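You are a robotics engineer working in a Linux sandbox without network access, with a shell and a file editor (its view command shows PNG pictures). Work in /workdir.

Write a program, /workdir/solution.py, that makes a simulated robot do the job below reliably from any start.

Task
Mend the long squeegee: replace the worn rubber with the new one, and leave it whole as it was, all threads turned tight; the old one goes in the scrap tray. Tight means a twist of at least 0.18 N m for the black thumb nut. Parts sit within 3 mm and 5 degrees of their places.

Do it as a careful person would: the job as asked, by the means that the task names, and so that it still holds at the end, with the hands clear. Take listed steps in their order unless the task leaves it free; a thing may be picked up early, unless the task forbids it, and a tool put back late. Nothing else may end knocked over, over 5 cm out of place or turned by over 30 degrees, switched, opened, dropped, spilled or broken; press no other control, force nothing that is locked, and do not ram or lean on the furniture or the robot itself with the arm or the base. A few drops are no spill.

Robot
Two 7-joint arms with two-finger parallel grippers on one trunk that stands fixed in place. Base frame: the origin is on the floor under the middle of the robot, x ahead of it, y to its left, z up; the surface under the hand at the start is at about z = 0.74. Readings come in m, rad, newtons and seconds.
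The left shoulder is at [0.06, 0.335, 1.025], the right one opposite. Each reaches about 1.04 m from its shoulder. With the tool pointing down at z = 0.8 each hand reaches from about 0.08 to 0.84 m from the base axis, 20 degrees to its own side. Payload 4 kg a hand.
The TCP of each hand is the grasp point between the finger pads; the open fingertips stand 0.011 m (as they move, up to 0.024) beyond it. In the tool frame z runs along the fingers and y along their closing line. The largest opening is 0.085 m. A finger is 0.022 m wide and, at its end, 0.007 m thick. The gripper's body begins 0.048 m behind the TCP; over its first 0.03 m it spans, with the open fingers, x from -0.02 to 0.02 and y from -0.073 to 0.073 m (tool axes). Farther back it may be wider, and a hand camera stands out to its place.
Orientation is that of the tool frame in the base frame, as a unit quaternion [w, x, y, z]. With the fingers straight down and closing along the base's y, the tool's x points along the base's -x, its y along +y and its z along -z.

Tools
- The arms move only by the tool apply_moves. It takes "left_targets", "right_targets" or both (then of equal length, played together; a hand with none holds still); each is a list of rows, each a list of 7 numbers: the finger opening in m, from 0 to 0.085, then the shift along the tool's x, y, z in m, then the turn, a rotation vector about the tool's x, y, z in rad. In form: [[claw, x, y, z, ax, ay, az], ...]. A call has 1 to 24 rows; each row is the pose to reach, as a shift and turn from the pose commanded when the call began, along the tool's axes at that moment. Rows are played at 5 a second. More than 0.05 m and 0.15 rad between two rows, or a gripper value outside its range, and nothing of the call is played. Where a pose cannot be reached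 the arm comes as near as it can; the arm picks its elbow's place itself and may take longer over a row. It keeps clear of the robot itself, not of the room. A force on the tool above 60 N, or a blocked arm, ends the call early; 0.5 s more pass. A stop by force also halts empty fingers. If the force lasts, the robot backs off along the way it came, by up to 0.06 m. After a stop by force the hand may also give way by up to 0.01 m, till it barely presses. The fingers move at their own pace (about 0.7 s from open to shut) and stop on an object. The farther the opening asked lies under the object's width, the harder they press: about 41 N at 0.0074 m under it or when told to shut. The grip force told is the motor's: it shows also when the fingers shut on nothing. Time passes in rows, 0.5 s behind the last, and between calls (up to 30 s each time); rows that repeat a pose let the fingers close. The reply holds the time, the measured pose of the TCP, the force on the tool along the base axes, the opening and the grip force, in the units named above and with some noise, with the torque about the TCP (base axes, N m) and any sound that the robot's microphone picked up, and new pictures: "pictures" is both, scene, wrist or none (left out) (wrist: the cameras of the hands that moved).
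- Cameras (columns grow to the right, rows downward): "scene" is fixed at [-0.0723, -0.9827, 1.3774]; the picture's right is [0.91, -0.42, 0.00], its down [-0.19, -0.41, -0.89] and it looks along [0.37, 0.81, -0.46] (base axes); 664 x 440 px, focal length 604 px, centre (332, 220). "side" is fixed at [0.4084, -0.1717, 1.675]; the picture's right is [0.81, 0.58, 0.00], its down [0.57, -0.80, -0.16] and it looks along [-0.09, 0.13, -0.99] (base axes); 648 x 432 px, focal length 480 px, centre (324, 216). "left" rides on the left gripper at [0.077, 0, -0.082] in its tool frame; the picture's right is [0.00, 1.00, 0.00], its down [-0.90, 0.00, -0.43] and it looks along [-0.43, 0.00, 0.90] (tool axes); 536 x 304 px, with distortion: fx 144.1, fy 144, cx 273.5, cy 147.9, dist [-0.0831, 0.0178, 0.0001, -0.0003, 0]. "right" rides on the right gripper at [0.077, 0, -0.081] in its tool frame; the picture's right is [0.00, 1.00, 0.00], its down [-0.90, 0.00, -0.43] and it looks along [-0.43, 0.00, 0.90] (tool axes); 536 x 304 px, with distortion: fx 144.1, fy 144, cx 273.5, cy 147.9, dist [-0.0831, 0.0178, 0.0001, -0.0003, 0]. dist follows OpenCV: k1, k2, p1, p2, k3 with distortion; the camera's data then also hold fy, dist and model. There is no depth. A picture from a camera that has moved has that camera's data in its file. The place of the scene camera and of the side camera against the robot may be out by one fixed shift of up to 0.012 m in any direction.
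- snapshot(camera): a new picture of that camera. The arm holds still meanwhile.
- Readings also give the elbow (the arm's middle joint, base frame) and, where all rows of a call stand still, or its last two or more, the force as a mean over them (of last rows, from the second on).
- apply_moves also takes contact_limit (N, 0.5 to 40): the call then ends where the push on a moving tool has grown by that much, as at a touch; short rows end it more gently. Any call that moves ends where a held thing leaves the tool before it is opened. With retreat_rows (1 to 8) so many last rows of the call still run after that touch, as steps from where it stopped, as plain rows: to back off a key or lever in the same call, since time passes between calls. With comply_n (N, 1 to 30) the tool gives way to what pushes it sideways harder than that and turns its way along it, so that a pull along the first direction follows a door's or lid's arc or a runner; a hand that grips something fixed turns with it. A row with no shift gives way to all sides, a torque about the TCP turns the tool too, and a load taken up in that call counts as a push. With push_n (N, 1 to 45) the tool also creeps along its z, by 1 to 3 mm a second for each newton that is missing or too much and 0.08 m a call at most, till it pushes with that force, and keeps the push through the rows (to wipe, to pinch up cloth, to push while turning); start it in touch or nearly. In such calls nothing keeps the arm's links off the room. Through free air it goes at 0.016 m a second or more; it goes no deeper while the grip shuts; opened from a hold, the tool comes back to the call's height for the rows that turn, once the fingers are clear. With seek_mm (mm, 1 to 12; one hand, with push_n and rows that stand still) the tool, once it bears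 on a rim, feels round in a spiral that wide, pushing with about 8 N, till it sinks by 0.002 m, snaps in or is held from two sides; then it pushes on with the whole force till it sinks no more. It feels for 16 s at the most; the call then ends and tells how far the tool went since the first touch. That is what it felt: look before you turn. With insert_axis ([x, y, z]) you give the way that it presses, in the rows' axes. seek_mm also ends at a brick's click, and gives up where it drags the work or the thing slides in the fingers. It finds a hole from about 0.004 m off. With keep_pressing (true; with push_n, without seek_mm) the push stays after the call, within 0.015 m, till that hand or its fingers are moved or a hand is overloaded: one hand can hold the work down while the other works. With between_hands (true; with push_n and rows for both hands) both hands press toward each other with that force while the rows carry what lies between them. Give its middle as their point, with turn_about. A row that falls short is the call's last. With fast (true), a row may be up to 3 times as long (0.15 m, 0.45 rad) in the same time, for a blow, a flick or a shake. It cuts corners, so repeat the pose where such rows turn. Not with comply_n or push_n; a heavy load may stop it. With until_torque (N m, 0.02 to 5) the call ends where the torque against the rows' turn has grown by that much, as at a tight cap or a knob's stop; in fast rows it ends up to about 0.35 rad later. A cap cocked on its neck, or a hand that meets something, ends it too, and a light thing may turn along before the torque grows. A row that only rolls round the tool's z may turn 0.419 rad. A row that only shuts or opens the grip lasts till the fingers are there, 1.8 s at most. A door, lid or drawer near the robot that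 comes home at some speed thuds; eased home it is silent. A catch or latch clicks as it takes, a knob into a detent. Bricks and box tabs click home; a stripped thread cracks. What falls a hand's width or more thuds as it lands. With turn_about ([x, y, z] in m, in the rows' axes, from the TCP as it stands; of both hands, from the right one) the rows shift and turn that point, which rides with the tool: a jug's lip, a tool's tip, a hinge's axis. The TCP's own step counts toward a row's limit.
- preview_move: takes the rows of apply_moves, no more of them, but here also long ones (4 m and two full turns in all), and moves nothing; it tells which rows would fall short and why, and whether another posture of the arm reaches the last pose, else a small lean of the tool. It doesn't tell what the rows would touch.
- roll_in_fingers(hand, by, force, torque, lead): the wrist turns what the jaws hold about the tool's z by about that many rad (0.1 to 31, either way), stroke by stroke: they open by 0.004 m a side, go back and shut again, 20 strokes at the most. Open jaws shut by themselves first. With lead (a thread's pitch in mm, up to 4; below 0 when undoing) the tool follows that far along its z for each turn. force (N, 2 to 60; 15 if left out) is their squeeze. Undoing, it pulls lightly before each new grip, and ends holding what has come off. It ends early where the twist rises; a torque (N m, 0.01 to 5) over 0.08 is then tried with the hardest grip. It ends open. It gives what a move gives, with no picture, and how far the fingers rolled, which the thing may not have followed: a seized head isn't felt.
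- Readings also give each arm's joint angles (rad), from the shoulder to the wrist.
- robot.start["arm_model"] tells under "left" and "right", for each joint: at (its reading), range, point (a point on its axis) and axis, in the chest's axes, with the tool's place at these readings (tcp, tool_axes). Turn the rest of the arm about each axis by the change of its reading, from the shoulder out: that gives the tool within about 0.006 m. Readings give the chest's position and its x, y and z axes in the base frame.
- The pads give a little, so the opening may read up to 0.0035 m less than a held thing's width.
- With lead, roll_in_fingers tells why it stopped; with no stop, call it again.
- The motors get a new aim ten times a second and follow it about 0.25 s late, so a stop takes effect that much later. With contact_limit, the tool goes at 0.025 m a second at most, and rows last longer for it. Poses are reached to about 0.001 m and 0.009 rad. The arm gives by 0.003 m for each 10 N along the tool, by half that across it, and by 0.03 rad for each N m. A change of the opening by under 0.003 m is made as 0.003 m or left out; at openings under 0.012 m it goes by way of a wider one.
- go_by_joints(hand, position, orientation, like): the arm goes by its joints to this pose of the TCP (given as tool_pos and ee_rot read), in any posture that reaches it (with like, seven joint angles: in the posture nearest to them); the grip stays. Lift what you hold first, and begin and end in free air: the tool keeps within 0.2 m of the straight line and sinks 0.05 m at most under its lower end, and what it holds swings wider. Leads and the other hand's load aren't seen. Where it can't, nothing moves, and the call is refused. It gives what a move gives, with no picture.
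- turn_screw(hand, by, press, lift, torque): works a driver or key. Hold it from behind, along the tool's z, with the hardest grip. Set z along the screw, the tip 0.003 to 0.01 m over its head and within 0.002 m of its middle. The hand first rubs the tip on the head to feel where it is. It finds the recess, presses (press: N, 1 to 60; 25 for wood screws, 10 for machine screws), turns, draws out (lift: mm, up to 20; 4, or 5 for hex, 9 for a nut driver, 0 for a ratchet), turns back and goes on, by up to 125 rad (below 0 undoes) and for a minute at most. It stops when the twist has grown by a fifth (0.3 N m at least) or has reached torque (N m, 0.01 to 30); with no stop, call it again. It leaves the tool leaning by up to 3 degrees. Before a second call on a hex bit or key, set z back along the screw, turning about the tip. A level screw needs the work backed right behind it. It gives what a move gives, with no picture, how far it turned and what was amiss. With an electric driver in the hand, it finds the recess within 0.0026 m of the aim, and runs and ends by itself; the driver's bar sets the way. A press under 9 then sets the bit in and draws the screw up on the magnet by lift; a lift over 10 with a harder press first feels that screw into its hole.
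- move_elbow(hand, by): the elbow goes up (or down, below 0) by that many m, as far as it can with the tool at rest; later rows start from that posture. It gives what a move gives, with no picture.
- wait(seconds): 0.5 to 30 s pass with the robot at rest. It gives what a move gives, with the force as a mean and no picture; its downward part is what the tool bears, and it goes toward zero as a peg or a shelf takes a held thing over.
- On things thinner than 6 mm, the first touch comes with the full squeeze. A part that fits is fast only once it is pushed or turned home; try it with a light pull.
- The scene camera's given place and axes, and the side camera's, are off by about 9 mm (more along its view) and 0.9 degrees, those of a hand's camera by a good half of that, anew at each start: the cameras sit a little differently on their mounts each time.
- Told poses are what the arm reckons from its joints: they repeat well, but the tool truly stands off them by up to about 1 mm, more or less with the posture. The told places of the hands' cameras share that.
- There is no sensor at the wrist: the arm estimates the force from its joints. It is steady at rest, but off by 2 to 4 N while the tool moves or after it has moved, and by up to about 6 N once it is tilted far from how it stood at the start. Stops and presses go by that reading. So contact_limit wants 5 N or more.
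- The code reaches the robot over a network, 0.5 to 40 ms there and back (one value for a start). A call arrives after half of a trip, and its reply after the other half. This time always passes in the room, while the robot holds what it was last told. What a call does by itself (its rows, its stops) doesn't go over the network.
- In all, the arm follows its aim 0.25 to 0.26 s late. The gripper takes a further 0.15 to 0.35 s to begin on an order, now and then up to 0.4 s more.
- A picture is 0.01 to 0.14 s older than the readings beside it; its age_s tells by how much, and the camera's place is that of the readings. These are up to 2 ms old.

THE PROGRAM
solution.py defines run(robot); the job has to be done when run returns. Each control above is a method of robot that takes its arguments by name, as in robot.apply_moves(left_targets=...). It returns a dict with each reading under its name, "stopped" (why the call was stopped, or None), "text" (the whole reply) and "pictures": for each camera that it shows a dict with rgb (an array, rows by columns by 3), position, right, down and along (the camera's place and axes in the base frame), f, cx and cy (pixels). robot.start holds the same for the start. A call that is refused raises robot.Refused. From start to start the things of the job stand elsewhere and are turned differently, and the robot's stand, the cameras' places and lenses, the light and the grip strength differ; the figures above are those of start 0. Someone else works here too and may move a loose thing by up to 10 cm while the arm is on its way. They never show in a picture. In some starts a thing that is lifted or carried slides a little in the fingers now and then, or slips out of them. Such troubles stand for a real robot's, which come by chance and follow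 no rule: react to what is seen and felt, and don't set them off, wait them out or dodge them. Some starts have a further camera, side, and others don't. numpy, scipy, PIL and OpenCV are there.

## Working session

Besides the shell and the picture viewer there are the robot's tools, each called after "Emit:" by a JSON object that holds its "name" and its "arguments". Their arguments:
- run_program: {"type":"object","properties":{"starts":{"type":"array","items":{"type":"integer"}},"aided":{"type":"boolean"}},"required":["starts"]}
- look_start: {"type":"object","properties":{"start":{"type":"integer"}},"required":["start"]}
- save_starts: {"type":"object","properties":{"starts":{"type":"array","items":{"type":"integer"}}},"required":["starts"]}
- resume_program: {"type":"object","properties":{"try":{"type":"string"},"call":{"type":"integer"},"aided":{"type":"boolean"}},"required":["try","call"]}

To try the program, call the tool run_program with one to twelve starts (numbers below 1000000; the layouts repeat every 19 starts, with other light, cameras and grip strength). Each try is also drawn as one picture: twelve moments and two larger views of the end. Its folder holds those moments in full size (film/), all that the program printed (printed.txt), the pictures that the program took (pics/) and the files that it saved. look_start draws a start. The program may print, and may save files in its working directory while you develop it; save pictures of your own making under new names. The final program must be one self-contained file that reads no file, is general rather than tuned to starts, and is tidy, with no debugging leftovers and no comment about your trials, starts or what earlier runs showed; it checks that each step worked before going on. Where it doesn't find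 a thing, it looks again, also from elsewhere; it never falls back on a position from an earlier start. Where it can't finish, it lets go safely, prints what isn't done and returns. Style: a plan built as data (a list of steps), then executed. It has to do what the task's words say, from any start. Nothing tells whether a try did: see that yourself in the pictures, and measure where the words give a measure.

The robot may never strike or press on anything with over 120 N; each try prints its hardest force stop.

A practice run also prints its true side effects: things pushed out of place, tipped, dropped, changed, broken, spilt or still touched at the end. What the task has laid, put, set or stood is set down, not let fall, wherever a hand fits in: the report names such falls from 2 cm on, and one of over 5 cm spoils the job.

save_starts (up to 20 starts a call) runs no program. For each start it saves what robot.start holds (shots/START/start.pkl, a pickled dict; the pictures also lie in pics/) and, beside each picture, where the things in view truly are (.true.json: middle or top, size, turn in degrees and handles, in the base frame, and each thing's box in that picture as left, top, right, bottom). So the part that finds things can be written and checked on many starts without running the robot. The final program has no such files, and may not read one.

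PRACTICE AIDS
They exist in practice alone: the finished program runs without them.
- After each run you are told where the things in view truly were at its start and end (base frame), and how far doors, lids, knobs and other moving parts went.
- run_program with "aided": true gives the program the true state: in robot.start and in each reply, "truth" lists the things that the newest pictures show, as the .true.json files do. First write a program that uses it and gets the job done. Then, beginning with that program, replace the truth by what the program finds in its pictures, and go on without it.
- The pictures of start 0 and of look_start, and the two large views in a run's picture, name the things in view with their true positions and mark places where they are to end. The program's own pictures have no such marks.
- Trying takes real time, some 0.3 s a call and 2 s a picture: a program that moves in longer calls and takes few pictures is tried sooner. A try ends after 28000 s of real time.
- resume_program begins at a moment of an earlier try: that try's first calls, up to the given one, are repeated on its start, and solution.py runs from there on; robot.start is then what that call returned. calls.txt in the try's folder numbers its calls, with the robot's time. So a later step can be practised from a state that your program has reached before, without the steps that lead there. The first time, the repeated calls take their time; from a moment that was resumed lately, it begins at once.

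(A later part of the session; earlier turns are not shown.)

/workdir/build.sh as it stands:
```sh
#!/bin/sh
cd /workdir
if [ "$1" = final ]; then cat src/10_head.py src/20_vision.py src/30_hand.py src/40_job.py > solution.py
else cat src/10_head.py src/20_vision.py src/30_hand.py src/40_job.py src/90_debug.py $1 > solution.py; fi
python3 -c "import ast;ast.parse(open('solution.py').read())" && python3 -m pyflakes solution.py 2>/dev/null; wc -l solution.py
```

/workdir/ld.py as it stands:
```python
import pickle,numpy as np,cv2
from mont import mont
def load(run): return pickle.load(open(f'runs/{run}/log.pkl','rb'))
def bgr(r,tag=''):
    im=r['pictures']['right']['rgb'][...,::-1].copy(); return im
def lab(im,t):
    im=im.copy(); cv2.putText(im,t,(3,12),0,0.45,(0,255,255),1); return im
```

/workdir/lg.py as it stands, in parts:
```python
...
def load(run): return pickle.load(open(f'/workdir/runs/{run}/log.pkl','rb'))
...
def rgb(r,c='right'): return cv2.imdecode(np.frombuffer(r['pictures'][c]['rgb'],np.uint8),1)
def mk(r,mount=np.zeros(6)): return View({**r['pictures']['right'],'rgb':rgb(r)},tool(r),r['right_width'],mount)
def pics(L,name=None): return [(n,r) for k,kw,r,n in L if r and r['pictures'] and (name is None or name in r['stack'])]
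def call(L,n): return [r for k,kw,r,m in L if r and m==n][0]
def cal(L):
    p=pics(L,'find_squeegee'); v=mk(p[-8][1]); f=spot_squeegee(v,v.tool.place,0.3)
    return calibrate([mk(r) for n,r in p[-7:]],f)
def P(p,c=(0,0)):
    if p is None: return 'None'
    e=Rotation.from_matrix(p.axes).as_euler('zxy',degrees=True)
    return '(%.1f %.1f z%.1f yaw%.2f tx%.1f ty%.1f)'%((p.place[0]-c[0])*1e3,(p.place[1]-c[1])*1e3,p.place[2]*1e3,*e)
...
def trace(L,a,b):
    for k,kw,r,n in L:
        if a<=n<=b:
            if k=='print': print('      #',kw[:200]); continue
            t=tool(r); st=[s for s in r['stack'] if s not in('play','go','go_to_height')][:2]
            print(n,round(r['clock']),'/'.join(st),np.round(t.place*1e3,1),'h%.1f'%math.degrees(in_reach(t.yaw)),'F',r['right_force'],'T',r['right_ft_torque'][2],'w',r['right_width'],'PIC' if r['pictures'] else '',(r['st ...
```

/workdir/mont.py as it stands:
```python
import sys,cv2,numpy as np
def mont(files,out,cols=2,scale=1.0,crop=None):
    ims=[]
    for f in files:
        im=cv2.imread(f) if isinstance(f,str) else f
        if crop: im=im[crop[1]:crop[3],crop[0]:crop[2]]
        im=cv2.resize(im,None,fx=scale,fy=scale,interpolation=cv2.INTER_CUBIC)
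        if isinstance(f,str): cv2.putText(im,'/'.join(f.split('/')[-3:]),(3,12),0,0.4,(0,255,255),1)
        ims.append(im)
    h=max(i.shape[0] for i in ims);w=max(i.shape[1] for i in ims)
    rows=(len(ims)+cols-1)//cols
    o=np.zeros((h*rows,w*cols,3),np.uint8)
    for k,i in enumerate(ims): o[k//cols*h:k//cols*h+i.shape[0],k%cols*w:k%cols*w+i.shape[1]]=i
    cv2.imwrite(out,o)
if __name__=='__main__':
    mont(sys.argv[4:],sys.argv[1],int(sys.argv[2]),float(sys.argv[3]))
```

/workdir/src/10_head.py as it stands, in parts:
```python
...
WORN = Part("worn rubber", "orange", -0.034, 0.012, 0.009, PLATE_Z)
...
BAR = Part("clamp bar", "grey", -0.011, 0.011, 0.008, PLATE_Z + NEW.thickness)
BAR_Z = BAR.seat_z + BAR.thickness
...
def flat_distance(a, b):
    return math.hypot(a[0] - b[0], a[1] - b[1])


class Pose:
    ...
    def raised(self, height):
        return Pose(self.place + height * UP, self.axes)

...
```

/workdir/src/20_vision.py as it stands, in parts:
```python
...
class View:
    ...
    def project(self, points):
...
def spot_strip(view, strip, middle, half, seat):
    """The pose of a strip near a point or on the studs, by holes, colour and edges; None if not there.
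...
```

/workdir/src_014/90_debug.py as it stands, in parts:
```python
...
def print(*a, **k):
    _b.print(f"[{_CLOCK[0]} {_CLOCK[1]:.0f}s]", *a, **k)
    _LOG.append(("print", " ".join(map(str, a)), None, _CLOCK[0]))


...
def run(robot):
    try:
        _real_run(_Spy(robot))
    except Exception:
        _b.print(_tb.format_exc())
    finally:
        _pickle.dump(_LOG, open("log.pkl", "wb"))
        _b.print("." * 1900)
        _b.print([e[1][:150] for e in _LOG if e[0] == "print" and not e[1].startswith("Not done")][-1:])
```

Emit:
{"name": "run_program", "arguments": {"starts": [20,21,22,23,25,28], "aided": true}}

```text
start 20: the program ran to its end; ended at 454 s after 255 calls; force stops 0; side effects: none; picture: runs/015_start20/film.png
truly, at the start (base frame, m): new rubber middle [0.351, 0.142, 0.744], turned 115.0 degrees; clamp bar middle [0.48, -0.06, 0.775], turned -90.0 degrees; black thumb nut middle [0.48, 0.01, 0.786], turned -90.0 degrees; black thumb nut middle [0.48, -0.06, 0.786], turned -90.0 degrees; black thumb nut middle [0.48, -0.13, 0.786], turned -90.0 degrees; worn rubber middle [0.469, -0.06, 0.766], turned -90.0 degrees; scrap top [0.336, -0.185, 0.744], turned -100.0 degrees; long squeegee middle [0.513, -0.06, 0.768], turned -90.0 degrees; scrap tray middle [0.336, -0.185, 0.752], turned -100.0 degrees; green bundle middle [0.465, -0.4, 0.748], turned 0.0 degrees; orange bundle middle [0.465, -0.475, 0.748], turned 0.0 degrees; squeegee leaflet middle [0.716, 0.055, 0.873], turned -92.0 degrees; yellow mesh panel middle [0.515, 0.313, 0.75], turned 0.0 degrees; red frame clip middle [0.374, 0.315, 0.748], turned -90.0 degrees; red frame clip middle [0.306, 0.315, 0.748], turned -90.0 degrees; white sample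 box left side middle [0.466, -0.557, 0.741], turned to 0.0 degrees (shut 90.0, open 0.0)
truly, at the end (base frame, m): new rubber middle [0.351, 0.142, 0.744], turned 115.0 degrees; clamp bar middle [0.48, -0.06, 0.775], turned -90.0 degrees; black thumb nut middle [0.48, 0.01, 0.786], turned -90.0 degrees; black thumb nut middle [0.479, -0.06, 0.786], turned -90.0 degrees; black thumb nut middle [0.475, -0.2, 0.752], turned 39.0 degrees; worn rubber middle [0.469, -0.06, 0.766], turned -90.0 degrees; scrap top [0.336, -0.185, 0.744], turned -100.0 degrees; long squeegee middle [0.512, -0.06, 0.768], turned -90.0 degrees; corner pin middle [0.335, 0.513, 0.76], turned -90.0 degrees; scrap tray middle [0.336, -0.185, 0.752], turned -100.0 degrees; corner pin middle [0.335, 0.469, 0.76], turned -90.0 degrees; red frame clip middle [0.374, 0.375, 0.748], turned -90.0 degrees; red frame clip middle [0.306, 0.375, 0.748], turned -90.0 degrees; green bundle middle [0.465, -0.4, 0.748], turned 0.0 degrees; red frame clip middle [0.374, 0.315, 0.748], turned -90.0 degrees; red frame clip middle [0.306, 0.315, 0.748], turned -90.0 degrees
truly, parts that move: white sample box left side turns from 90 (shut) to 0 (open) degrees: 0 at the start, 0 to 0 on the way, 0 at the end; white sample box left back ear turns from 90 (shut) to 0 (open) degrees: 0 at the start, 0 to 0 on the way, 0 at the end
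754427 [False, True]
[240 434s]    stray [ 451.7 -155.9  767.9] 6.798245021284379e-05 [False, True]
[253 452s] Could not lay nut 1 aside: the nut could not be picked up.
[253 452s] Not done: lay nut 1 aside; unscrew nut 2; lay nut 2 aside; unscrew nut 3; lay nut 3 aside; take off the clamp bar; put the worn rubber in the scrap tray; fit the new rubber; put back the clamp bar; screw nut 3 on tight; screw nut 2 on tight; screw nut 1 on tight; look the squeegee over; see that the worn rubber is in the scrap tray; take the hand clear
........................................................................................................................................................................................................................................................................................................................................................................................................................................................................................................................................................................................................................................................................................................................................................................................................................................................................................................................................................................................................................................................................................................................................................................................................................................................................................................................................................................................................................................................................................................................................................................................................................................................................................................................................................................................................................................................................................................................................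....................................
['Could not lay nut 1 aside: the nut could not be picked up.']

start 21: the program ran to its end; ended at 1164 s after 682 calls; force stops 0; side effects: none; picture: runs/015_start21/film.png
truly, at the start (base frame, m): new rubber middle [0.358, 0.095, 0.744], turned 2.0 degrees; clamp bar middle [0.43, -0.11, 0.775], turned -90.0 degrees; black thumb nut middle [0.43, -0.04, 0.786], turned -90.0 degrees; black thumb nut middle [0.43, -0.11, 0.786], turned -90.0 degrees; black thumb nut middle [0.43, -0.18, 0.786], turned -90.0 degrees; worn rubber middle [0.419, -0.11, 0.766], turned -90.0 degrees; scrap top [0.267, -0.195, 0.744], turned -94.0 degrees; long squeegee middle [0.463, -0.11, 0.768], turned -90.0 degrees; squeegee leaflet middle [0.706, -0.136, 0.873], turned -86.0 degrees; yellow mesh panel middle [0.465, 0.263, 0.75], turned 0.0 degrees; green bundle middle [0.415, -0.45, 0.748], turned 0.0 degrees; orange bundle middle [0.415, -0.525, 0.748], turned 0.0 degrees; scrap tray middle [0.267, -0.195, 0.752], turned -94.0 degrees; red frame clip middle [0.324, 0.265, 0.748], turned -90.0 degrees; red frame clip middle [0.324, 0.325, 0.748], turned -90.0 degrees; red frame clip middle [0.256, 0.265, 0.748], turned -90.0 degrees
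truly, at the end (base frame, m): new rubber middle [0.42, -0.109, 0.766], turned -90.0 degrees; clamp bar middle [0.43, -0.11, 0.775], turned -90.0 degrees; black thumb nut middle [0.431, -0.039, 0.786], turned -149.0 degrees; black thumb nut middle [0.43, -0.109, 0.786], turned -144.0 degrees; black thumb nut middle [0.43, -0.179, 0.786], turned -144.0 degrees; worn rubber middle [0.271, -0.195, 0.748], turned -94.0 degrees; scrap top [0.269, -0.195, 0.744], turned -94.0 degrees; corner pin middle [0.285, 0.463, 0.76], turned -90.0 degrees; corner pin middle [0.285, 0.419, 0.76], turned -90.0 degrees; long frame bar middle [0.457, 0.64, 0.75], turned 0.0 degrees; short frame bar middle [0.307, 0.7, 0.75], turned -90.0 degrees; red frame clip middle [0.324, 0.325, 0.748], turned -90.0 degrees; long frame bar middle [0.457, 0.692, 0.75], turned 0.0 degrees; short frame bar middle [0.255, 0.7, 0.75], turned -90.0 degrees; red frame clip middle [0.256, 0.325, 0.748], turned -90.0 degrees; red frame clip middle [0.324, 0.265, 0.748], turned -90.0 degrees
OP new rubber [-53. 143. 815.] 0.0
[385 658s] Trying again: the new rubber slipped out of the fingers.
[415 698s] Done: fit the new rubber
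[444 728s] Done: put back the clamp bar
[520 867s] The nut is tight with 0.58 N m.
[521 868s] Done: screw nut 3 on tight
[595 1007s] The nut is tight with 0.59 N m.
[596 1008s] Done: screw nut 2 on tight
[669 1144s] The nut is tight with 0.30 N m.
[670 1146s] Done: screw nut 1 on tight
[675 1156s] Done: look the squeegee over
[681 1162s] Done: see that the worn rubber is in the scrap tray
[682 1164s] Done: take the hand clear
............................................................................................................................................................................................................................................................................................................................................................................................................................................................................................................................................................................................................................................................................................................................................................................................................................................................................................................................................................................................................................................................................................................................................................................................................................................................................................................................................................................................................................................................................................................................................................................................................................................................................................................................................................................................................................................................................................................................................................................
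['Done: take the hand clear']

start 22: the program ran to its end; ended at 596 s after 335 calls; force stops 0; side effects: none; picture: runs/015_start22/film.png
truly, at the start (base frame, m): new rubber middle [0.376, 0.055, 0.744], turned -121.0 degrees; clamp bar middle [0.48, -0.11, 0.775], turned -90.0 degrees; black thumb nut middle [0.48, -0.04, 0.786], turned -90.0 degrees; black thumb nut middle [0.48, -0.11, 0.786], turned -90.0 degrees; black thumb nut middle [0.48, -0.18, 0.786], turned -90.0 degrees; worn rubber middle [0.469, -0.11, 0.766], turned -90.0 degrees; scrap top [0.355, -0.244, 0.744], turned -94.0 degrees; scrap tray middle [0.355, -0.244, 0.752], turned -94.0 degrees; green bundle middle [0.465, -0.45, 0.748], turned 0.0 degrees; long squeegee middle [0.513, -0.11, 0.768], turned -90.0 degrees; squeegee leaflet middle [0.756, -0.095, 0.873], turned -99.0 degrees; orange bundle middle [0.465, -0.525, 0.748], turned 0.0 degrees; yellow mesh panel middle [0.515, 0.263, 0.75], turned 0.0 degrees; red frame clip middle [0.374, 0.265, 0.748], turned -90.0 degrees; white sample box left side middle [0.466, -0.607, 0.741], turned to 0.0 degrees (shut 90.0, open 0.0); white sample box left front ear middle [0.378, -0.607, 0.741], turned to -0.0 degrees (shut 90.0, open 0.0)
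truly, at the end (base frame, m): new rubber middle [0.376, 0.055, 0.744], turned -121.0 degrees; clamp bar middle [0.538, -0.11, 0.777], turned -91.0 degrees; black thumb nut middle [0.402, -0.036, 0.747], turned -126.0 degrees; black thumb nut middle [0.395, -0.087, 0.747], turned -124.0 degrees; black thumb nut middle [0.444, -0.305, 0.747], turned -172.0 degrees; worn rubber middle [0.437, -0.146, 0.744], turned -88.0 degrees; scrap top [0.356, -0.242, 0.744], turned -94.0 degrees; long squeegee middle [0.513, -0.109, 0.768], turned -90.0 degrees; corner pin middle [0.335, 0.463, 0.76], turned -90.0 degrees; corner pin middle [0.335, 0.419, 0.76], turned -90.0 degrees; scrap tray middle [0.356, -0.242, 0.752], turned -94.0 degrees; short frame bar middle [0.357, 0.7, 0.75], turned -90.0 degrees; short frame bar middle [0.305, 0.7, 0.75], turned -90.0 degrees; long frame bar middle [0.507, 0.64, 0.75], turned 0.0 degrees; red frame clip middle [0.374, 0.325, 0.748], turned -90.0 degrees; red frame clip middle [0.306, 0.325, 0.748], turned -90.0 degrees
truly, parts that move: white sample box left side turns from 90 (shut) to 0 (open) degrees: 0 at the start, 0 to 0 on the way, 0 at the end; white sample box left front ear turns from 90 (shut) to 0 (open) degrees: -0 at the start, -0 to -0 on the way, -0 at the end; white sample box left back ear turns from 90 (shut) to 0 (open) degrees: 0 at the start, 0 to 0 on the way, 0 at the end
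05 561s]    DROP worn rubber [-58. -54. 815.] 0.0
[306 562s] Trying again: the worn rubber slipped out of the fingers.
[333 594s] Could not put the worn rubber in the scrap tray: the right hand fell short of [ 0.436 -0.111  0.782].
[333 594s] Not done: put the worn rubber in the scrap tray; fit the new rubber; put back the clamp bar; screw nut 3 on tight; screw nut 2 on tight; screw nut 1 on tight; look the squeegee over; see that the worn rubber is in the scrap tray; take the hand clear
............................................................................................................................................................................................................................................................................................................................................................................................................................................................................................................................................................................................................................................................................................................................................................................................................................................................................................................................................................................................................................................................................................................................................................................................................................................................................................................................................................................................................................................................................................................................................................................................................................................................................................................................................................................................................................................................................................................................................................................
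['Could not put the worn rubber in the scrap tray: the right hand fell short of [ 0.436 -0.111  0.782].']

start 23: the program ran to its end; ended at 447 s after 263 calls; force stops 0; side effects: none; picture: runs/015_start23/film.png
truly, at the start (base frame, m): new rubber middle [0.409, 0.2, 0.744], turned -164.0 degrees; clamp bar middle [0.43, -0.01, 0.775], turned -90.0 degrees; black thumb nut middle [0.43, 0.06, 0.786], turned -90.0 degrees; black thumb nut middle [0.43, -0.01, 0.786], turned -90.0 degrees; black thumb nut middle [0.43, -0.08, 0.786], turned -90.0 degrees; worn rubber middle [0.419, -0.01, 0.766], turned -90.0 degrees; scrap top [0.285, -0.109, 0.744], turned -87.0 degrees; long squeegee middle [0.463, -0.01, 0.768], turned -90.0 degrees; green bundle middle [0.415, -0.35, 0.748], turned 0.0 degrees; scrap tray middle [0.285, -0.109, 0.752], turned -87.0 degrees; yellow mesh panel middle [0.465, 0.363, 0.75], turned 0.0 degrees; red frame clip middle [0.324, 0.365, 0.748], turned -90.0 degrees; orange bundle middle [0.415, -0.425, 0.748], turned 0.0 degrees; squeegee leaflet middle [0.705, -0.043, 0.873], turned -82.0 degrees; red frame clip middle [0.256, 0.365, 0.748], turned -90.0 degrees; red frame clip middle [0.324, 0.425, 0.748], turned -90.0 degrees
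truly, at the end (base frame, m): new rubber middle [0.409, 0.2, 0.744], turned -164.0 degrees; clamp bar middle [0.43, -0.01, 0.775], turned -90.0 degrees; black thumb nut middle [0.43, 0.06, 0.786], turned -90.0 degrees; black thumb nut middle [0.429, -0.01, 0.786], turned -90.0 degrees; black thumb nut middle [0.324, -0.301, 0.747], turned -89.0 degrees; worn rubber middle [0.419, -0.01, 0.766], turned -90.0 degrees; scrap top [0.285, -0.109, 0.744], turned -87.0 degrees; long squeegee middle [0.462, -0.01, 0.768], turned -90.0 degrees; scrap tray middle [0.285, -0.109, 0.752], turned -87.0 degrees; corner pin middle [0.285, 0.519, 0.76], turned -90.0 degrees; corner pin middle [0.285, 0.563, 0.76], turned -90.0 degrees; red frame clip middle [0.324, 0.425, 0.748], turned -90.0 degrees; red frame clip middle [0.256, 0.425, 0.748], turned -90.0 degrees; red frame clip middle [0.324, 0.365, 0.748], turned -90.0 degrees; red frame clip middle [0.256, 0.365, 0.748], turned -90.0 degrees; yellow mesh panel middle [0.465, 0.363, 0.75], turned 0.0 degrees
9407 [False, False]
[248 427s]    stray [ 401.9 -106.3  767. ] 0.0005826712571320058 [False, False]
[261 444s] Could not lay nut 1 aside: the nut could not be picked up.
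[261 444s] Not done: lay nut 1 aside; unscrew nut 2; lay nut 2 aside; unscrew nut 3; lay nut 3 aside; take off the clamp bar; put the worn rubber in the scrap tray; fit the new rubber; put back the clamp bar; screw nut 3 on tight; screw nut 2 on tight; screw nut 1 on tight; look the squeegee over; see that the worn rubber is in the scrap tray; take the hand clear
............................................................................................................................................................................................................................................................................................................................................................................................................................................................................................................................................................................................................................................................................................................................................................................................................................................................................................................................................................................................................................................................................................................................................................................................................................................................................................................................................................................................................................................................................................................................................................................................................................................................................................................................................................................................................................................................................................................................................................................
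['Could not lay nut 1 aside: the nut could not be picked up.']

start 25: the program ran to its end; ended at 865 s after 536 calls; force stops 0; side effects: none; picture: runs/015_start25/film.png
truly, at the start (base frame, m): new rubber middle [0.367, 0.177, 0.744], turned 80.0 degrees; clamp bar middle [0.48, -0.06, 0.775], turned -90.0 degrees; black thumb nut middle [0.48, 0.01, 0.786], turned -90.0 degrees; black thumb nut middle [0.48, -0.06, 0.786], turned -90.0 degrees; black thumb nut middle [0.48, -0.13, 0.786], turned -90.0 degrees; worn rubber middle [0.469, -0.06, 0.766], turned -90.0 degrees; scrap top [0.346, -0.17, 0.744], turned -74.0 degrees; long squeegee middle [0.513, -0.06, 0.768], turned -90.0 degrees; scrap tray middle [0.346, -0.17, 0.752], turned -74.0 degrees; yellow mesh panel middle [0.515, 0.313, 0.75], turned 0.0 degrees; green bundle middle [0.465, -0.4, 0.748], turned 0.0 degrees; squeegee leaflet middle [0.737, -0.073, 0.873], turned -108.0 degrees; red frame clip middle [0.374, 0.315, 0.748], turned -90.0 degrees; orange bundle middle [0.465, -0.475, 0.748], turned 0.0 degrees; red frame clip middle [0.374, 0.375, 0.748], turned -90.0 degrees; red frame clip middle [0.306, 0.315, 0.748], turned -90.0 degrees
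truly, at the end (base frame, m): 
truly, parts that move: white sample box left side turns from 90 (shut) to 0 (open) degrees: 0 at the start, 0 to 0 on the way, 0 at the end
ut 3
[353 674s] Done: lay nut 3 aside
[366 691s]    DROP clamp bar [ 58.   0. 816.] 0.0
[367 691s] Trying again: the clamp bar slipped out of the fingers.
[534 862s] Could not take off the clamp bar: the clamp bar could not be picked up.
[534 862s] Not done: take off the clamp bar; put the worn rubber in the scrap tray; fit the new rubber; put back the clamp bar; screw nut 3 on tight; screw nut 2 on tight; screw nut 1 on tight; look the squeegee over; see that the worn rubber is in the scrap tray; take the hand clear
....................................................................................................................................................................................................................................................................................................................................................................................................................................................................................................................................................................................................................................................................................................................................................................................................................................................................................................................................................................................................................................................................................................................................................................................................................................................................................................................................................................................................................................................................................................................................................................................................................................................................................................................................................................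........................................................................................................................................................................................................
['Could not take off the clamp bar: the clamp bar could not be picked up.']

start 28: the program ran to its end; ended at 1402 s after 779 calls; force stops 0; side effects: none; picture: runs/015_start28/film.png
truly, at the start (base frame, m): new rubber middle [0.37, 0.104, 0.744], turned 97.0 degrees; clamp bar middle [0.53, -0.01, 0.775], turned -90.0 degrees; black thumb nut middle [0.53, 0.06, 0.786], turned -90.0 degrees; black thumb nut middle [0.53, -0.01, 0.786], turned -90.0 degrees; black thumb nut middle [0.53, -0.08, 0.786], turned -90.0 degrees; worn rubber middle [0.519, -0.01, 0.766], turned -90.0 degrees; scrap top [0.396, -0.14, 0.744], turned -90.0 degrees; long squeegee middle [0.563, -0.01, 0.768], turned -90.0 degrees; squeegee leaflet middle [0.748, 0.02, 0.873], turned -84.0 degrees; yellow mesh panel middle [0.565, 0.363, 0.75], turned 0.0 degrees; red frame clip middle [0.424, 0.365, 0.748], turned -90.0 degrees; scrap tray middle [0.396, -0.14, 0.752], turned -90.0 degrees; red frame clip middle [0.356, 0.365, 0.748], turned -90.0 degrees; red frame clip middle [0.424, 0.425, 0.748], turned -90.0 degrees; green bundle middle [0.515, -0.35, 0.748], turned 0.0 degrees; red frame clip middle [0.356, 0.425, 0.748], turned -90.0 degrees
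truly, at the end (base frame, m): 
e]
[655 1168s]    DROP nut [-210.   14.  823.] 0.0
[656 1168s] Trying again: the nut slipped out of the fingers.
[666 1185s]    stray [311.4   6.1 752.8] 0.00023726580931062786 [True, True]
[707 1244s]    DROP nut [-110.  108.  822.] 0.0
[708 1245s] Trying again: the nut slipped out of the fingers.
[777 1400s] Could not screw nut 2 on tight: the nut is nowhere to be seen.
[777 1400s] Not done: screw nut 2 on tight; screw nut 1 on tight; look the squeegee over; see that the worn rubber is in the scrap tray; take the hand clear
........................................................................................................................................................................................................................................................................................................................................................................................................................................................................................................................................................................................................................................................................................................................................................................................................................................................................................................................................................................................................................................................................................................................................................................................................................................................................................................................................................................................................................................................................................................................................................................................................................................................................................................................................................................................................................................................................................................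....................................................................
['Could not screw nut 2 on tight: the nut is nowhere to be seen.']
```

```bash
cd /workdir && for s in 20 21 22 23 25 28; do echo "== $s"; grep -h "DROP\|stray\|Could not\|missed\|rests\|in hand\|Trying again: the nut [hi]" runs/015_start$s/printed.txt | cut -c1-110 | head -14; done; python3 - <<'EOF'
from lg import *
ims=[]
for run,k in (('015_start20',1),('015_start23',1),('015_start28',-7)):
    L=load(run); p=pics(L,'find_stray_nut')
    for n,r in (p[k:k+2] if k>0 else [p[k],p[k+1]]):
        ims.append(lab(rgb(r)[...,::-1].copy(),f'{run} {n}'))
mont(ims,'v/a.png',2)
EOF
```

```text
== 20
[92 179s]    DROP nut [ -15. -165.  823.] 0.0
[103 198s]    stray [ 452.1 -155.   767.9] 0.0010972399763332916 [False, False]
[120 230s]    stray [ 452.3 -155.1  766.8] 0.00011949879677745151 [False, False]
[142 265s]    stray [ 451.4 -155.1  766.8] 0.00013384432470233846 [False, True]
[159 297s]    stray [ 451.6 -155.2  766.8] 0.00011053417184910673 [False, True]
[181 332s]    stray [ 451.3 -155.2  766.8] 0.0011304963434632378 [False, False]
[199 365s]    stray [ 451.4 -155.3  766.8] 8.149254028745087e-05 [False, False]
[221 400s]    stray [ 451.6 -155.4  766.8] 0.00015665502077754427 [False, True]
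[240 434s]    stray [ 451.7 -155.9  767.9] 6.798245021284379e-05 [False, True]
[253 452s] Could not lay nut 1 aside: the nut could not be picked up.
['Could not lay nut 1 aside: the nut could not be picked up.']
== 21
[145 292s]    DROP nut [-54.  36. 823.] 0.0
[156 309s]    stray [403.2 -89.4 786.2] 4.146540802990134e-05 [True, True]
[178 346s]    stray [403.4 -89.8 786.1] 0.001034538401583734 [True, True]
[200 380s]    stray [403.3 -89.7 786.1] 0.001080971872479023 [True, True]
[309 566s]    DROP clamp bar [ 58.   0. 816.] 0.0
[384 658s]    DROP new rubber [-53. 143. 815.] 0.0
== 22
[93 180s]    DROP nut [ -10. -133.  824.] 0.0
[104 198s]    stray [ 424.1 -377.7  752.8] 0.0004459612958797178 [True, True]
[305 561s]    DROP worn rubber [-58. -54. 815.] 0.0
[333 594s] Could not put the worn rubber in the scrap tray: the right hand fell short of [ 0.436 -0.111  0.782
['Could not put the worn rubber in the scrap tray: the right hand fell short of [ 0.436 -0.111  0.782].']
== 23
[91 171s]    DROP nut [ -10. -133.  824.] 0.0
[102 188s]    stray [ 402.8 -105.1  768.1] 0.00038257293327595654 [False, False]
[125 227s]    stray [ 403.  -105.8  768.1] 0.0004138055649346738 [False, True]
[147 260s]    stray [ 402.1 -105.8  767. ] 0.0004630670252309513 [False, False]
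[165 291s]    stray [ 402.7 -105.4  768. ] 0.0006448482996543847 [False, False]
[187 325s]    stray [ 401.9 -106.   766. ] 0.0005356368264053417 [False, False]
[209 363s]    stray [ 402.1 -105.6  768.1] 0.00040561021194465924 [False, False]
[231 397s]    stray [ 402.3 -106.2  766. ] 0.0005680243588059407 [False, False]
[248 427s]    stray [ 401.9 -106.3  767. ] 0.0005826712571320058 [False, False]
[261 444s] Could not lay nut 1 aside: the nut could not be picked up.
['Could not lay nut 1 aside: the nut could not be picked up.']
== 25
[91 176s]    DROP nut [  -9. -134.  824.] 0.0
[102 193s]    stray [ 478.7 -233.3  753.3] 0.0003217156001097802 [False, False]
[190 362s]    DROP nut [-52.  22. 824.] 0.0
[201 379s]    stray [457.7 -57.2 787.5] 0.0005448045020037221 [True, True]
[219 413s]    stray [457.9 -56.7 787.6] 0.0004722512646095867 [True, True]
[235 441s]    stray [457.6 -56.6 787.5] 0.00020097938485305912 [True, True]
[253 475s]    stray [457.8 -57.1 786.7] 0.0003594751343628059 [True, True]
[270 504s]    stray [457.5 -57.2 788.4] 0.0003166334542441196 [True, True]
[366 691s]    DROP clamp bar [ 58.   0. 816.] 0.0
[534 862s] Could not take off the clamp bar: the clamp bar could not be picked up.
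['Could not take off the clamp bar: the clamp bar could not be picked up.']
== 28
[91 174s]    DROP nut [ -10. -133.  823.] 0.0
[102 192s]    stray [ 494.9 -145.6  754.1] 0.0001705832770873222 [False, False]
[264 516s]    DROP clamp bar [  0.  -0. 816.] 0.0
[301 565s]    DROP worn rubber [-59. -53. 814.] 0.0
[474 842s]    DROP nut [-25.  14. 822.] 0.0
[485 860s]    stray [436.1  46.5 755.3] 0.0002542983353029253 [False, False]
[519 909s] Trying again: the nut is not where it was laid.
[528 925s]    stray [412.2  49.8 752.9] 0.0004514723769797074 [False, False]
[548 954s]    DROP nut [-117.   60.  823.] 0.0
[559 971s]    stray [413.  48. 754.] 0.0007312552539403791 [False, False]
[585 1013s] Trying again: the nut is not where it was laid.
[644 1148s]    stray [319.2   4.4 754. ] 0.00025251292416029266 [False, False]
[655 1168s]    DROP nut [-210.   14.  823.] 0.0
[666 1185s]    stray [311.4   6.1 752.8] 0.00023726580931062786 [True, True]
```

View /workdir/v/a.png

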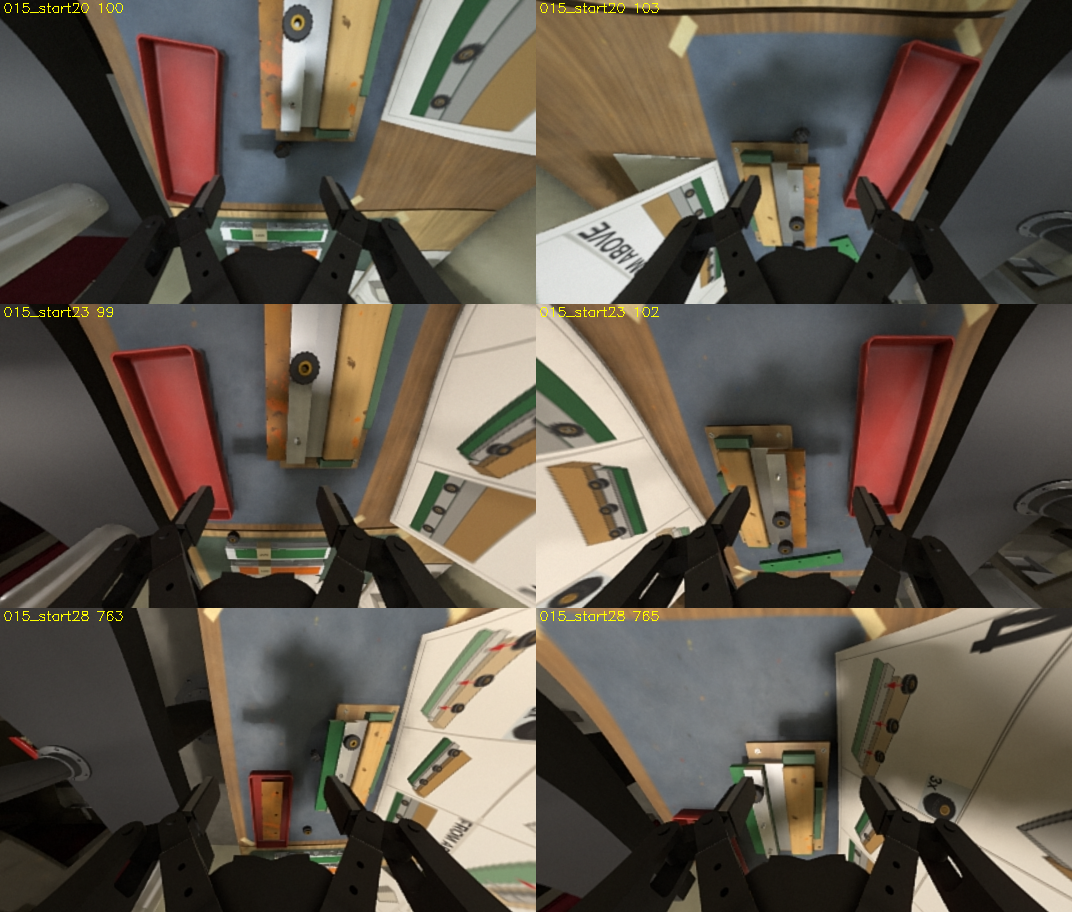

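```bash
cd /workdir && cat > t17.py <<'EOF'
from lg import *
import re
ims=[]
def crop(r,p,mount,label):
    v=mk(r,mount); c=v.project(np.array(p)); im=rgb(r)[...,::-1]
    M=np.float32([[5,0,90-5*c[0]],[0,5,90-5*c[1]]])
    im=cv2.warpAffine(im,M,(180,180),flags=cv2.INTER_CUBIC)
    im=(255*(im/255.)**0.6).astype(np.uint8)
    return lab(im,label)
for run,n,p in (('015_start20',103,(.475,-.2,.752)),('015_start21',156,(.4032,-.0894,.786)),('015_start22',104,(.424,-.3777,.753)),('015_start25',102,(.4787,-.2333,.753)),('015_start25',201,(.4577,-.0572,.787)),('015_start28',102,(.4949,-.1456,.754)),('015_start28',485,(.4361,.0465,.755)),('015_start28',644,(.3192,.0044,.754)),('015_start28',666,(.3114,.0061,.753))):
    L=load(run); mount,frame=cal(L)
    for m,r in [e for e in pics(L) if e[0]<=n][-2:]:
        ims.append(crop(r,p,mount,f'{run[-2:]} {m}'))
    t=[t for t in call(L,n)['truth'] if 'nut' in t['name']]
    print(run,n,[(np.round(x.get('middle'),4).tolist(),x.get('size')) for x in t if flat_distance(x['middle'],p)<0.03])
print(t[0])
mont(ims,'v/a.png',6)
EOF
python3 t17.py
```

```text
Traceback (most recent call last):
  File "/workdir/t17.py", line 15, in <module>
    print(run,n,[(np.round(x.get('middle'),4).tolist(),x.get('size')) for x in t if flat_distance(x['middle'],p)<0.03])
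                                                                                                  ~^^^^^^^^^^
KeyError: 'middle'
```

View /workdir/v/a.png

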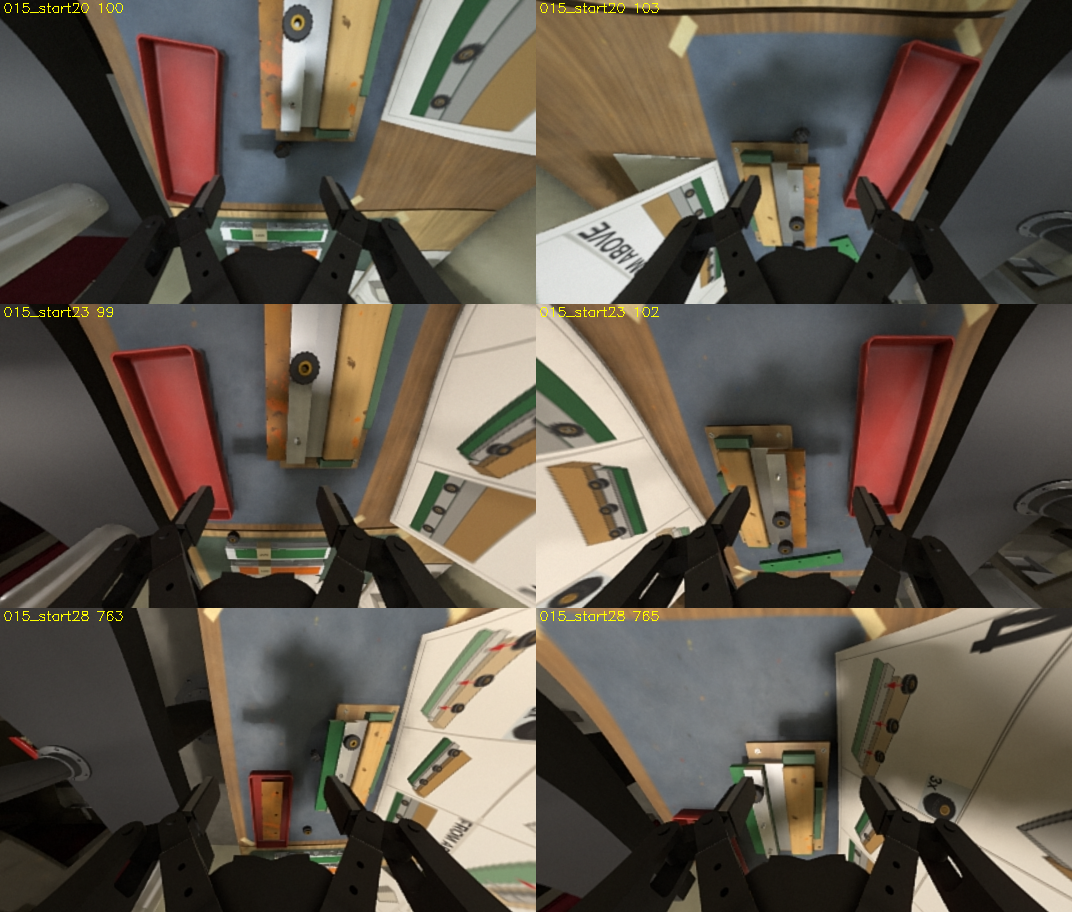

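```bash
cd /workdir && sed -i "s/    print(run,n,.*/    print(run,n,[{k:x[k] for k in x if k not in ('name','box','boxes')} for x in t if flat_distance([v for k,v in x.items() if k in ('middle','centre','center','pos','position')][0],p)<0.03] if 0 else '')/" t17.py && python3 t17.py | tail -1 | cut -c1-600
```

```text
015_start28 666 Traceback (most recent call last):
  File "/workdir/t17.py", line 16, in <module>
    print(t[0])
          ~^^^
IndexError: list index out of range
```

```bash
cd /workdir && sed -i "s/^print(t\[0\])/print([t for t in call(load('015_start20'),103)['truth'] if 'nut' in t['name']][0])/" t17.py && python3 t17.py | tail -1 | cut -c1-600
```

```text
{'name': 'black thumb nut', 'centre': [0.48, 0.01, 0.786], 'size': [0.026, 0.026, 0.015], 'yaw': -90.0, 'tilt': 0, 'foot_top_z': [0.779, 0.794]}
```

View /workdir/v/a.png

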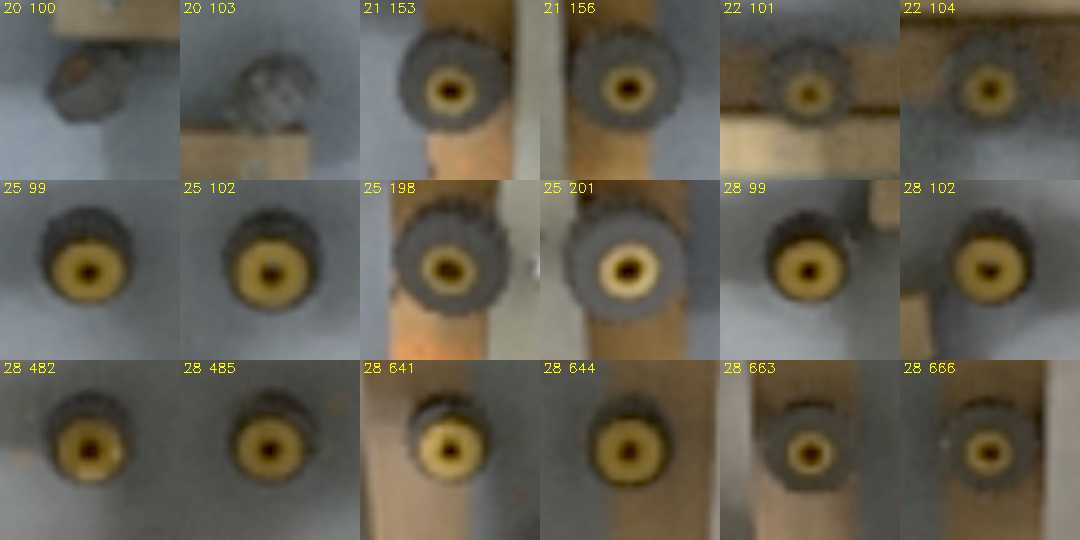

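```bash
cd /workdir && sed -i 's/"." \* 1900/"." * 2900/' src/90_debug.py && python3 - <<'EOF'
from lg import *
L=load('015_start25'); mount,frame=cal(L)
trace(L,370,381)
for n,r in pics(L,'pick_up')[:4]:
    v=mk(r,mount); print(n,r['stack'][2:4],P(spot_strip(v,BAR,frame([-0.05,0,.748]),0.33,frame.raised(BAR_Z))),[ (t['centre'],t['yaw'],t['tilt']) for t in r['truth'] if t['name']=='clamp bar'])
L2=load('015_start22'); mount,frame=cal(L2)
trace(L2,312,333)
for n,r in pics(L2,'pick_up')[:4]:
    v=mk(r,mount); print(n,r['stack'][2:4],P(spot_strip(v,WORN,frame([-0.05,0,.748]),0.33,frame.raised(BAR.seat_z))),[ (t['centre'],t['yaw'],t['tilt']) for t in r['truth'] if t['name']=='worn rubber'])
mont([lab(rgb(r)[...,::-1].copy(),str(n)) for n,r in pics(L,'pick_up')[:2]+pics(L2,'pick_up')[:2]],'v/a.png',2)
EOF
```

```text
370 695 _my_play/set_fingers [538.7 -60.8 829.9] h-89.4 F [1.1, -2.3, -1.7] T -0.08 w 0.0851  
371 698 _my_play/move [420.1 -62.1 970.3] h0.3 F [0.9, -4.0, -2.4] T 0.05 w 0.0851  
372 699 _my_play/look [420.1 -61.9 969.7] h0.2 F [1.9, -4.6, -3.3] T 0.06 w 0.0851 PIC 
373 701 _my_play/set_fingers [420.1 -61.9 969.7] h0.2 F [1.9, -4.6, -3.2] T 0.07 w 0.036  
374 704 _my_play/move [486.3 -61.1 860. ] h-90.5 F [0.6, -3.1, -0.5] T 0.15 w 0.036  
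375 705 _my_play/look [486.2 -61.  860.3] h-90.3 F [0.4, -3.1, -0.5] T 0.15 w 0.036 PIC 
376 707 _my_play/set_fingers [486.2 -61.1 860.3] h-90.3 F [0.4, -3.1, -0.5] T 0.15 w 0.0851  
377 710 _my_play/move [420.5 -62.8 969.9] h0.3 F [2.8, -3.3, -2.2] T 0.02 w 0.0851  
378 711 _my_play/look [420.4 -62.4 969.5] h0.2 F [2.5, -2.7, -2.4] T 0.04 w 0.0851 PIC 
379 713 _my_play/set_fingers [420.4 -62.4 969.5] h0.2 F [2.5, -2.8, -2.4] T 0.02 w 0.0356  
380 716 _my_play/move [501.6 -61.6 829.7] h-89.6 F [2.0, -4.0, -0.6] T 0.02 w 0.036  
381 717 _my_play/move [501.9 -61.2 826.2] h-89.4 F [0.1, -5.3, -1.4] T 0.01 w 0.0356  
372 ['look', 'look'] (482.1 -59.1 z805.0 yaw-2.61 tx-3.8 ty3.8) []
375 ['look', 'look'] None []
378 ['look', 'look'] (501.6 -61.4 z770.1 yaw0.40 tx-0.2 ty-0.5) []
382 ['look', 'look'] None []
312 571 _my_play/set_fingers [ 420.6 -110.9  969.9] h0.0 F [0.3, -0.7, 0.4] T 0.0 w 0.06  
313 574 _my_play/move [ 436.9 -146.8  830. ] h-88.1 F [0.7, 0.0, 2.0] T 0.19 w 0.06  
314 575 _my_play/move [ 436.7 -146.3  802. ] h-87.7 F [0.7, -0.8, 2.1] T 0.2 w 0.06  
315 575 _my_play/look [ 436.7 -146.5  802.4] h-87.7 F [0.3, -0.8, 2.0] T 0.19 w 0.06 PIC 
316 576 _my_play/settle_at [ 437.6 -146.   783.5] h-88.2 F [1.7, -0.8, 3.9] T 0.1 w 0.0603  
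317 577 _my_play/feel_down [ 437.5 -146.1  783.3] h-88.2 F [1.3, -0.8, 2.5] T -0.04 w 0.0603  stopped in row 3 (right hand): the force on the tool changed
318 578 _my_play/feel_down [ 437.7 -146.2  783.6] h-88.2 F [2.0, -1.6, 3.0] T 0.15 w 0.0603  stopped in row 3 (right hand): the force on the tool changed
319 579 _my_play/move [ 436.7 -145.7  791.5] h-88.2 F [2.7, -0.6, 0.8] T 0.02 w 0.06  
320 580 _my_play/rise [ 436.7 -145.2  829.7] h-88.2 F [-0.1, -0.5, 1.0] T 0.08 w 0.06  
321 581 _my_play/set_fingers [ 436.8 -145.2  829.7] h-88.2 F [0.2, -0.5, 1.0] T 0.11 w 0.06  
322 582 _my_play/move [ 436.7 -145.2  829.6] h-88.2 F [0.0, -0.6, 1.0] T 0.12 w 0.06  
323 582 _my_play/move [ 436.9 -145.6  802.1] h-88.1 F [1.7, -0.5, 2.0] T 0.18 w 0.06  
324 583 _my_play/look [ 437.  -145.8  802.8] h-88.2 F [1.8, -0.6, 2.0] T 0.16 w 0.06 PIC 
325 584 _my_play/settle_at [ 437.1 -119.4  783.4] h-89.5 F [-0.8, -13.6, 9.4] T -0.19 w 0.0603  
326 585 _my_play/rise [ 436.7 -111.8  828.8] h-88.5 F [1.1, -1.3, 1.0] T 0.05 w 0.06  
327 586 _my_play/set_fingers [ 436.8 -111.9  828.9] h-88.5 F [1.3, -0.9, 0.8] T 0.06 w 0.0852  
328 587 _my_play/rise [ 436.9 -111.5  830. ] h-88.5 F [1.2, -1.2, 1.1] T -0.01 w 0.0852  
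329 590 _my_play/move [ 420.9 -110.4  969.8] h-0.0 F [1.2, -0.8, 1.6] T 0.09 w 0.0852  
330 591 _my_play/look [ 420.5 -110.4  970. ] h-0.1 F [1.3, -0.3, 1.5] T 0.03 w 0.0852 PIC 
331 592 _my_play/set_fingers [ 420.5 -110.4  969.9] h-0.2 F [1.0, -0.3, 1.4] T 0.03 w 0.0852  
332 593 _my_play/move [ 420.5 -110.4  969.9] h-0.2 F [0.9, -0.3, 1.5] T 0.06 w 0.0852  
333 594 _my_play/look [ 420.5 -110.4  969.9] h-0.2 F [1.1, -0.2, 1.3] T 0.04 w 0.0852 PIC 
      # Could not put the worn rubber in the scrap tray: the right hand fell short of [ 0.436 -0.111  0.782].
      # Not done: put the worn rubber in the scrap tray; fit the new rubber; put back the clamp bar; screw nut 3 on tight; screw nut 2 on tight; screw nut 1 on tight; look the squeegee over; see that the worn
311 ['look', 'look'] (448.1 -146.2 z749.1 yaw2.13 tx0.1 ty0.1) [([0.437, -0.146, 0.744], -88.0, 0)]
315 ['look', 'look'] (448.3 -145.4 z748.7 yaw1.72 tx0.2 ty0.1) [([0.437, -0.146, 0.744], -88.0, 0)]
324 ['look', 'look'] (448.5 -145.8 z748.8 yaw1.73 tx-0.1 ty0.3) [([0.437, -0.146, 0.744], -88.0, 0)]
```

View /workdir/v/a.png

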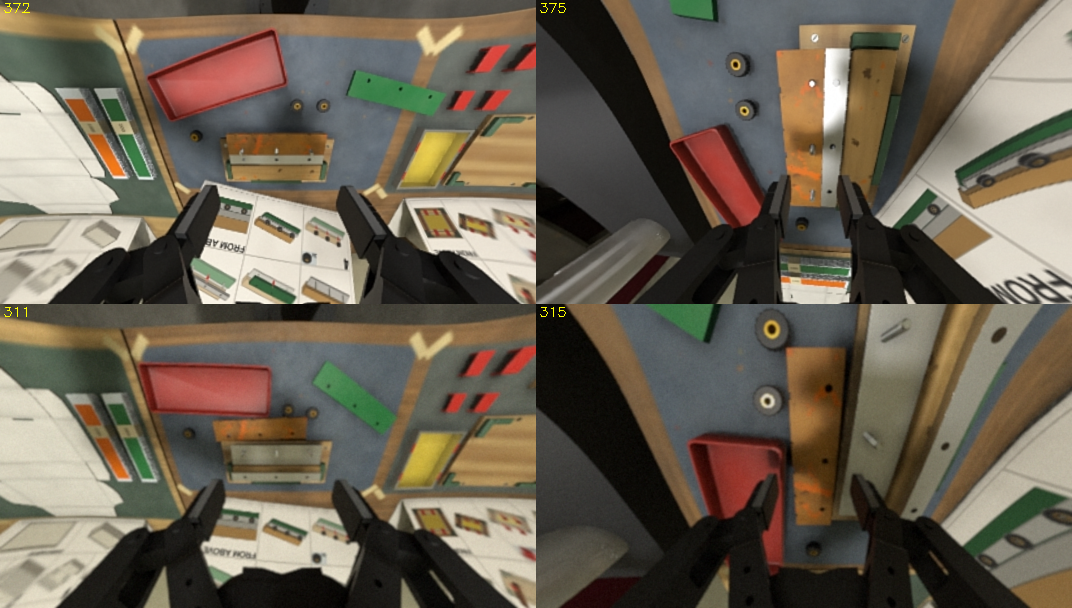

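```bash
cd /workdir && ./build.sh
```

```text
1409 solution.py
```

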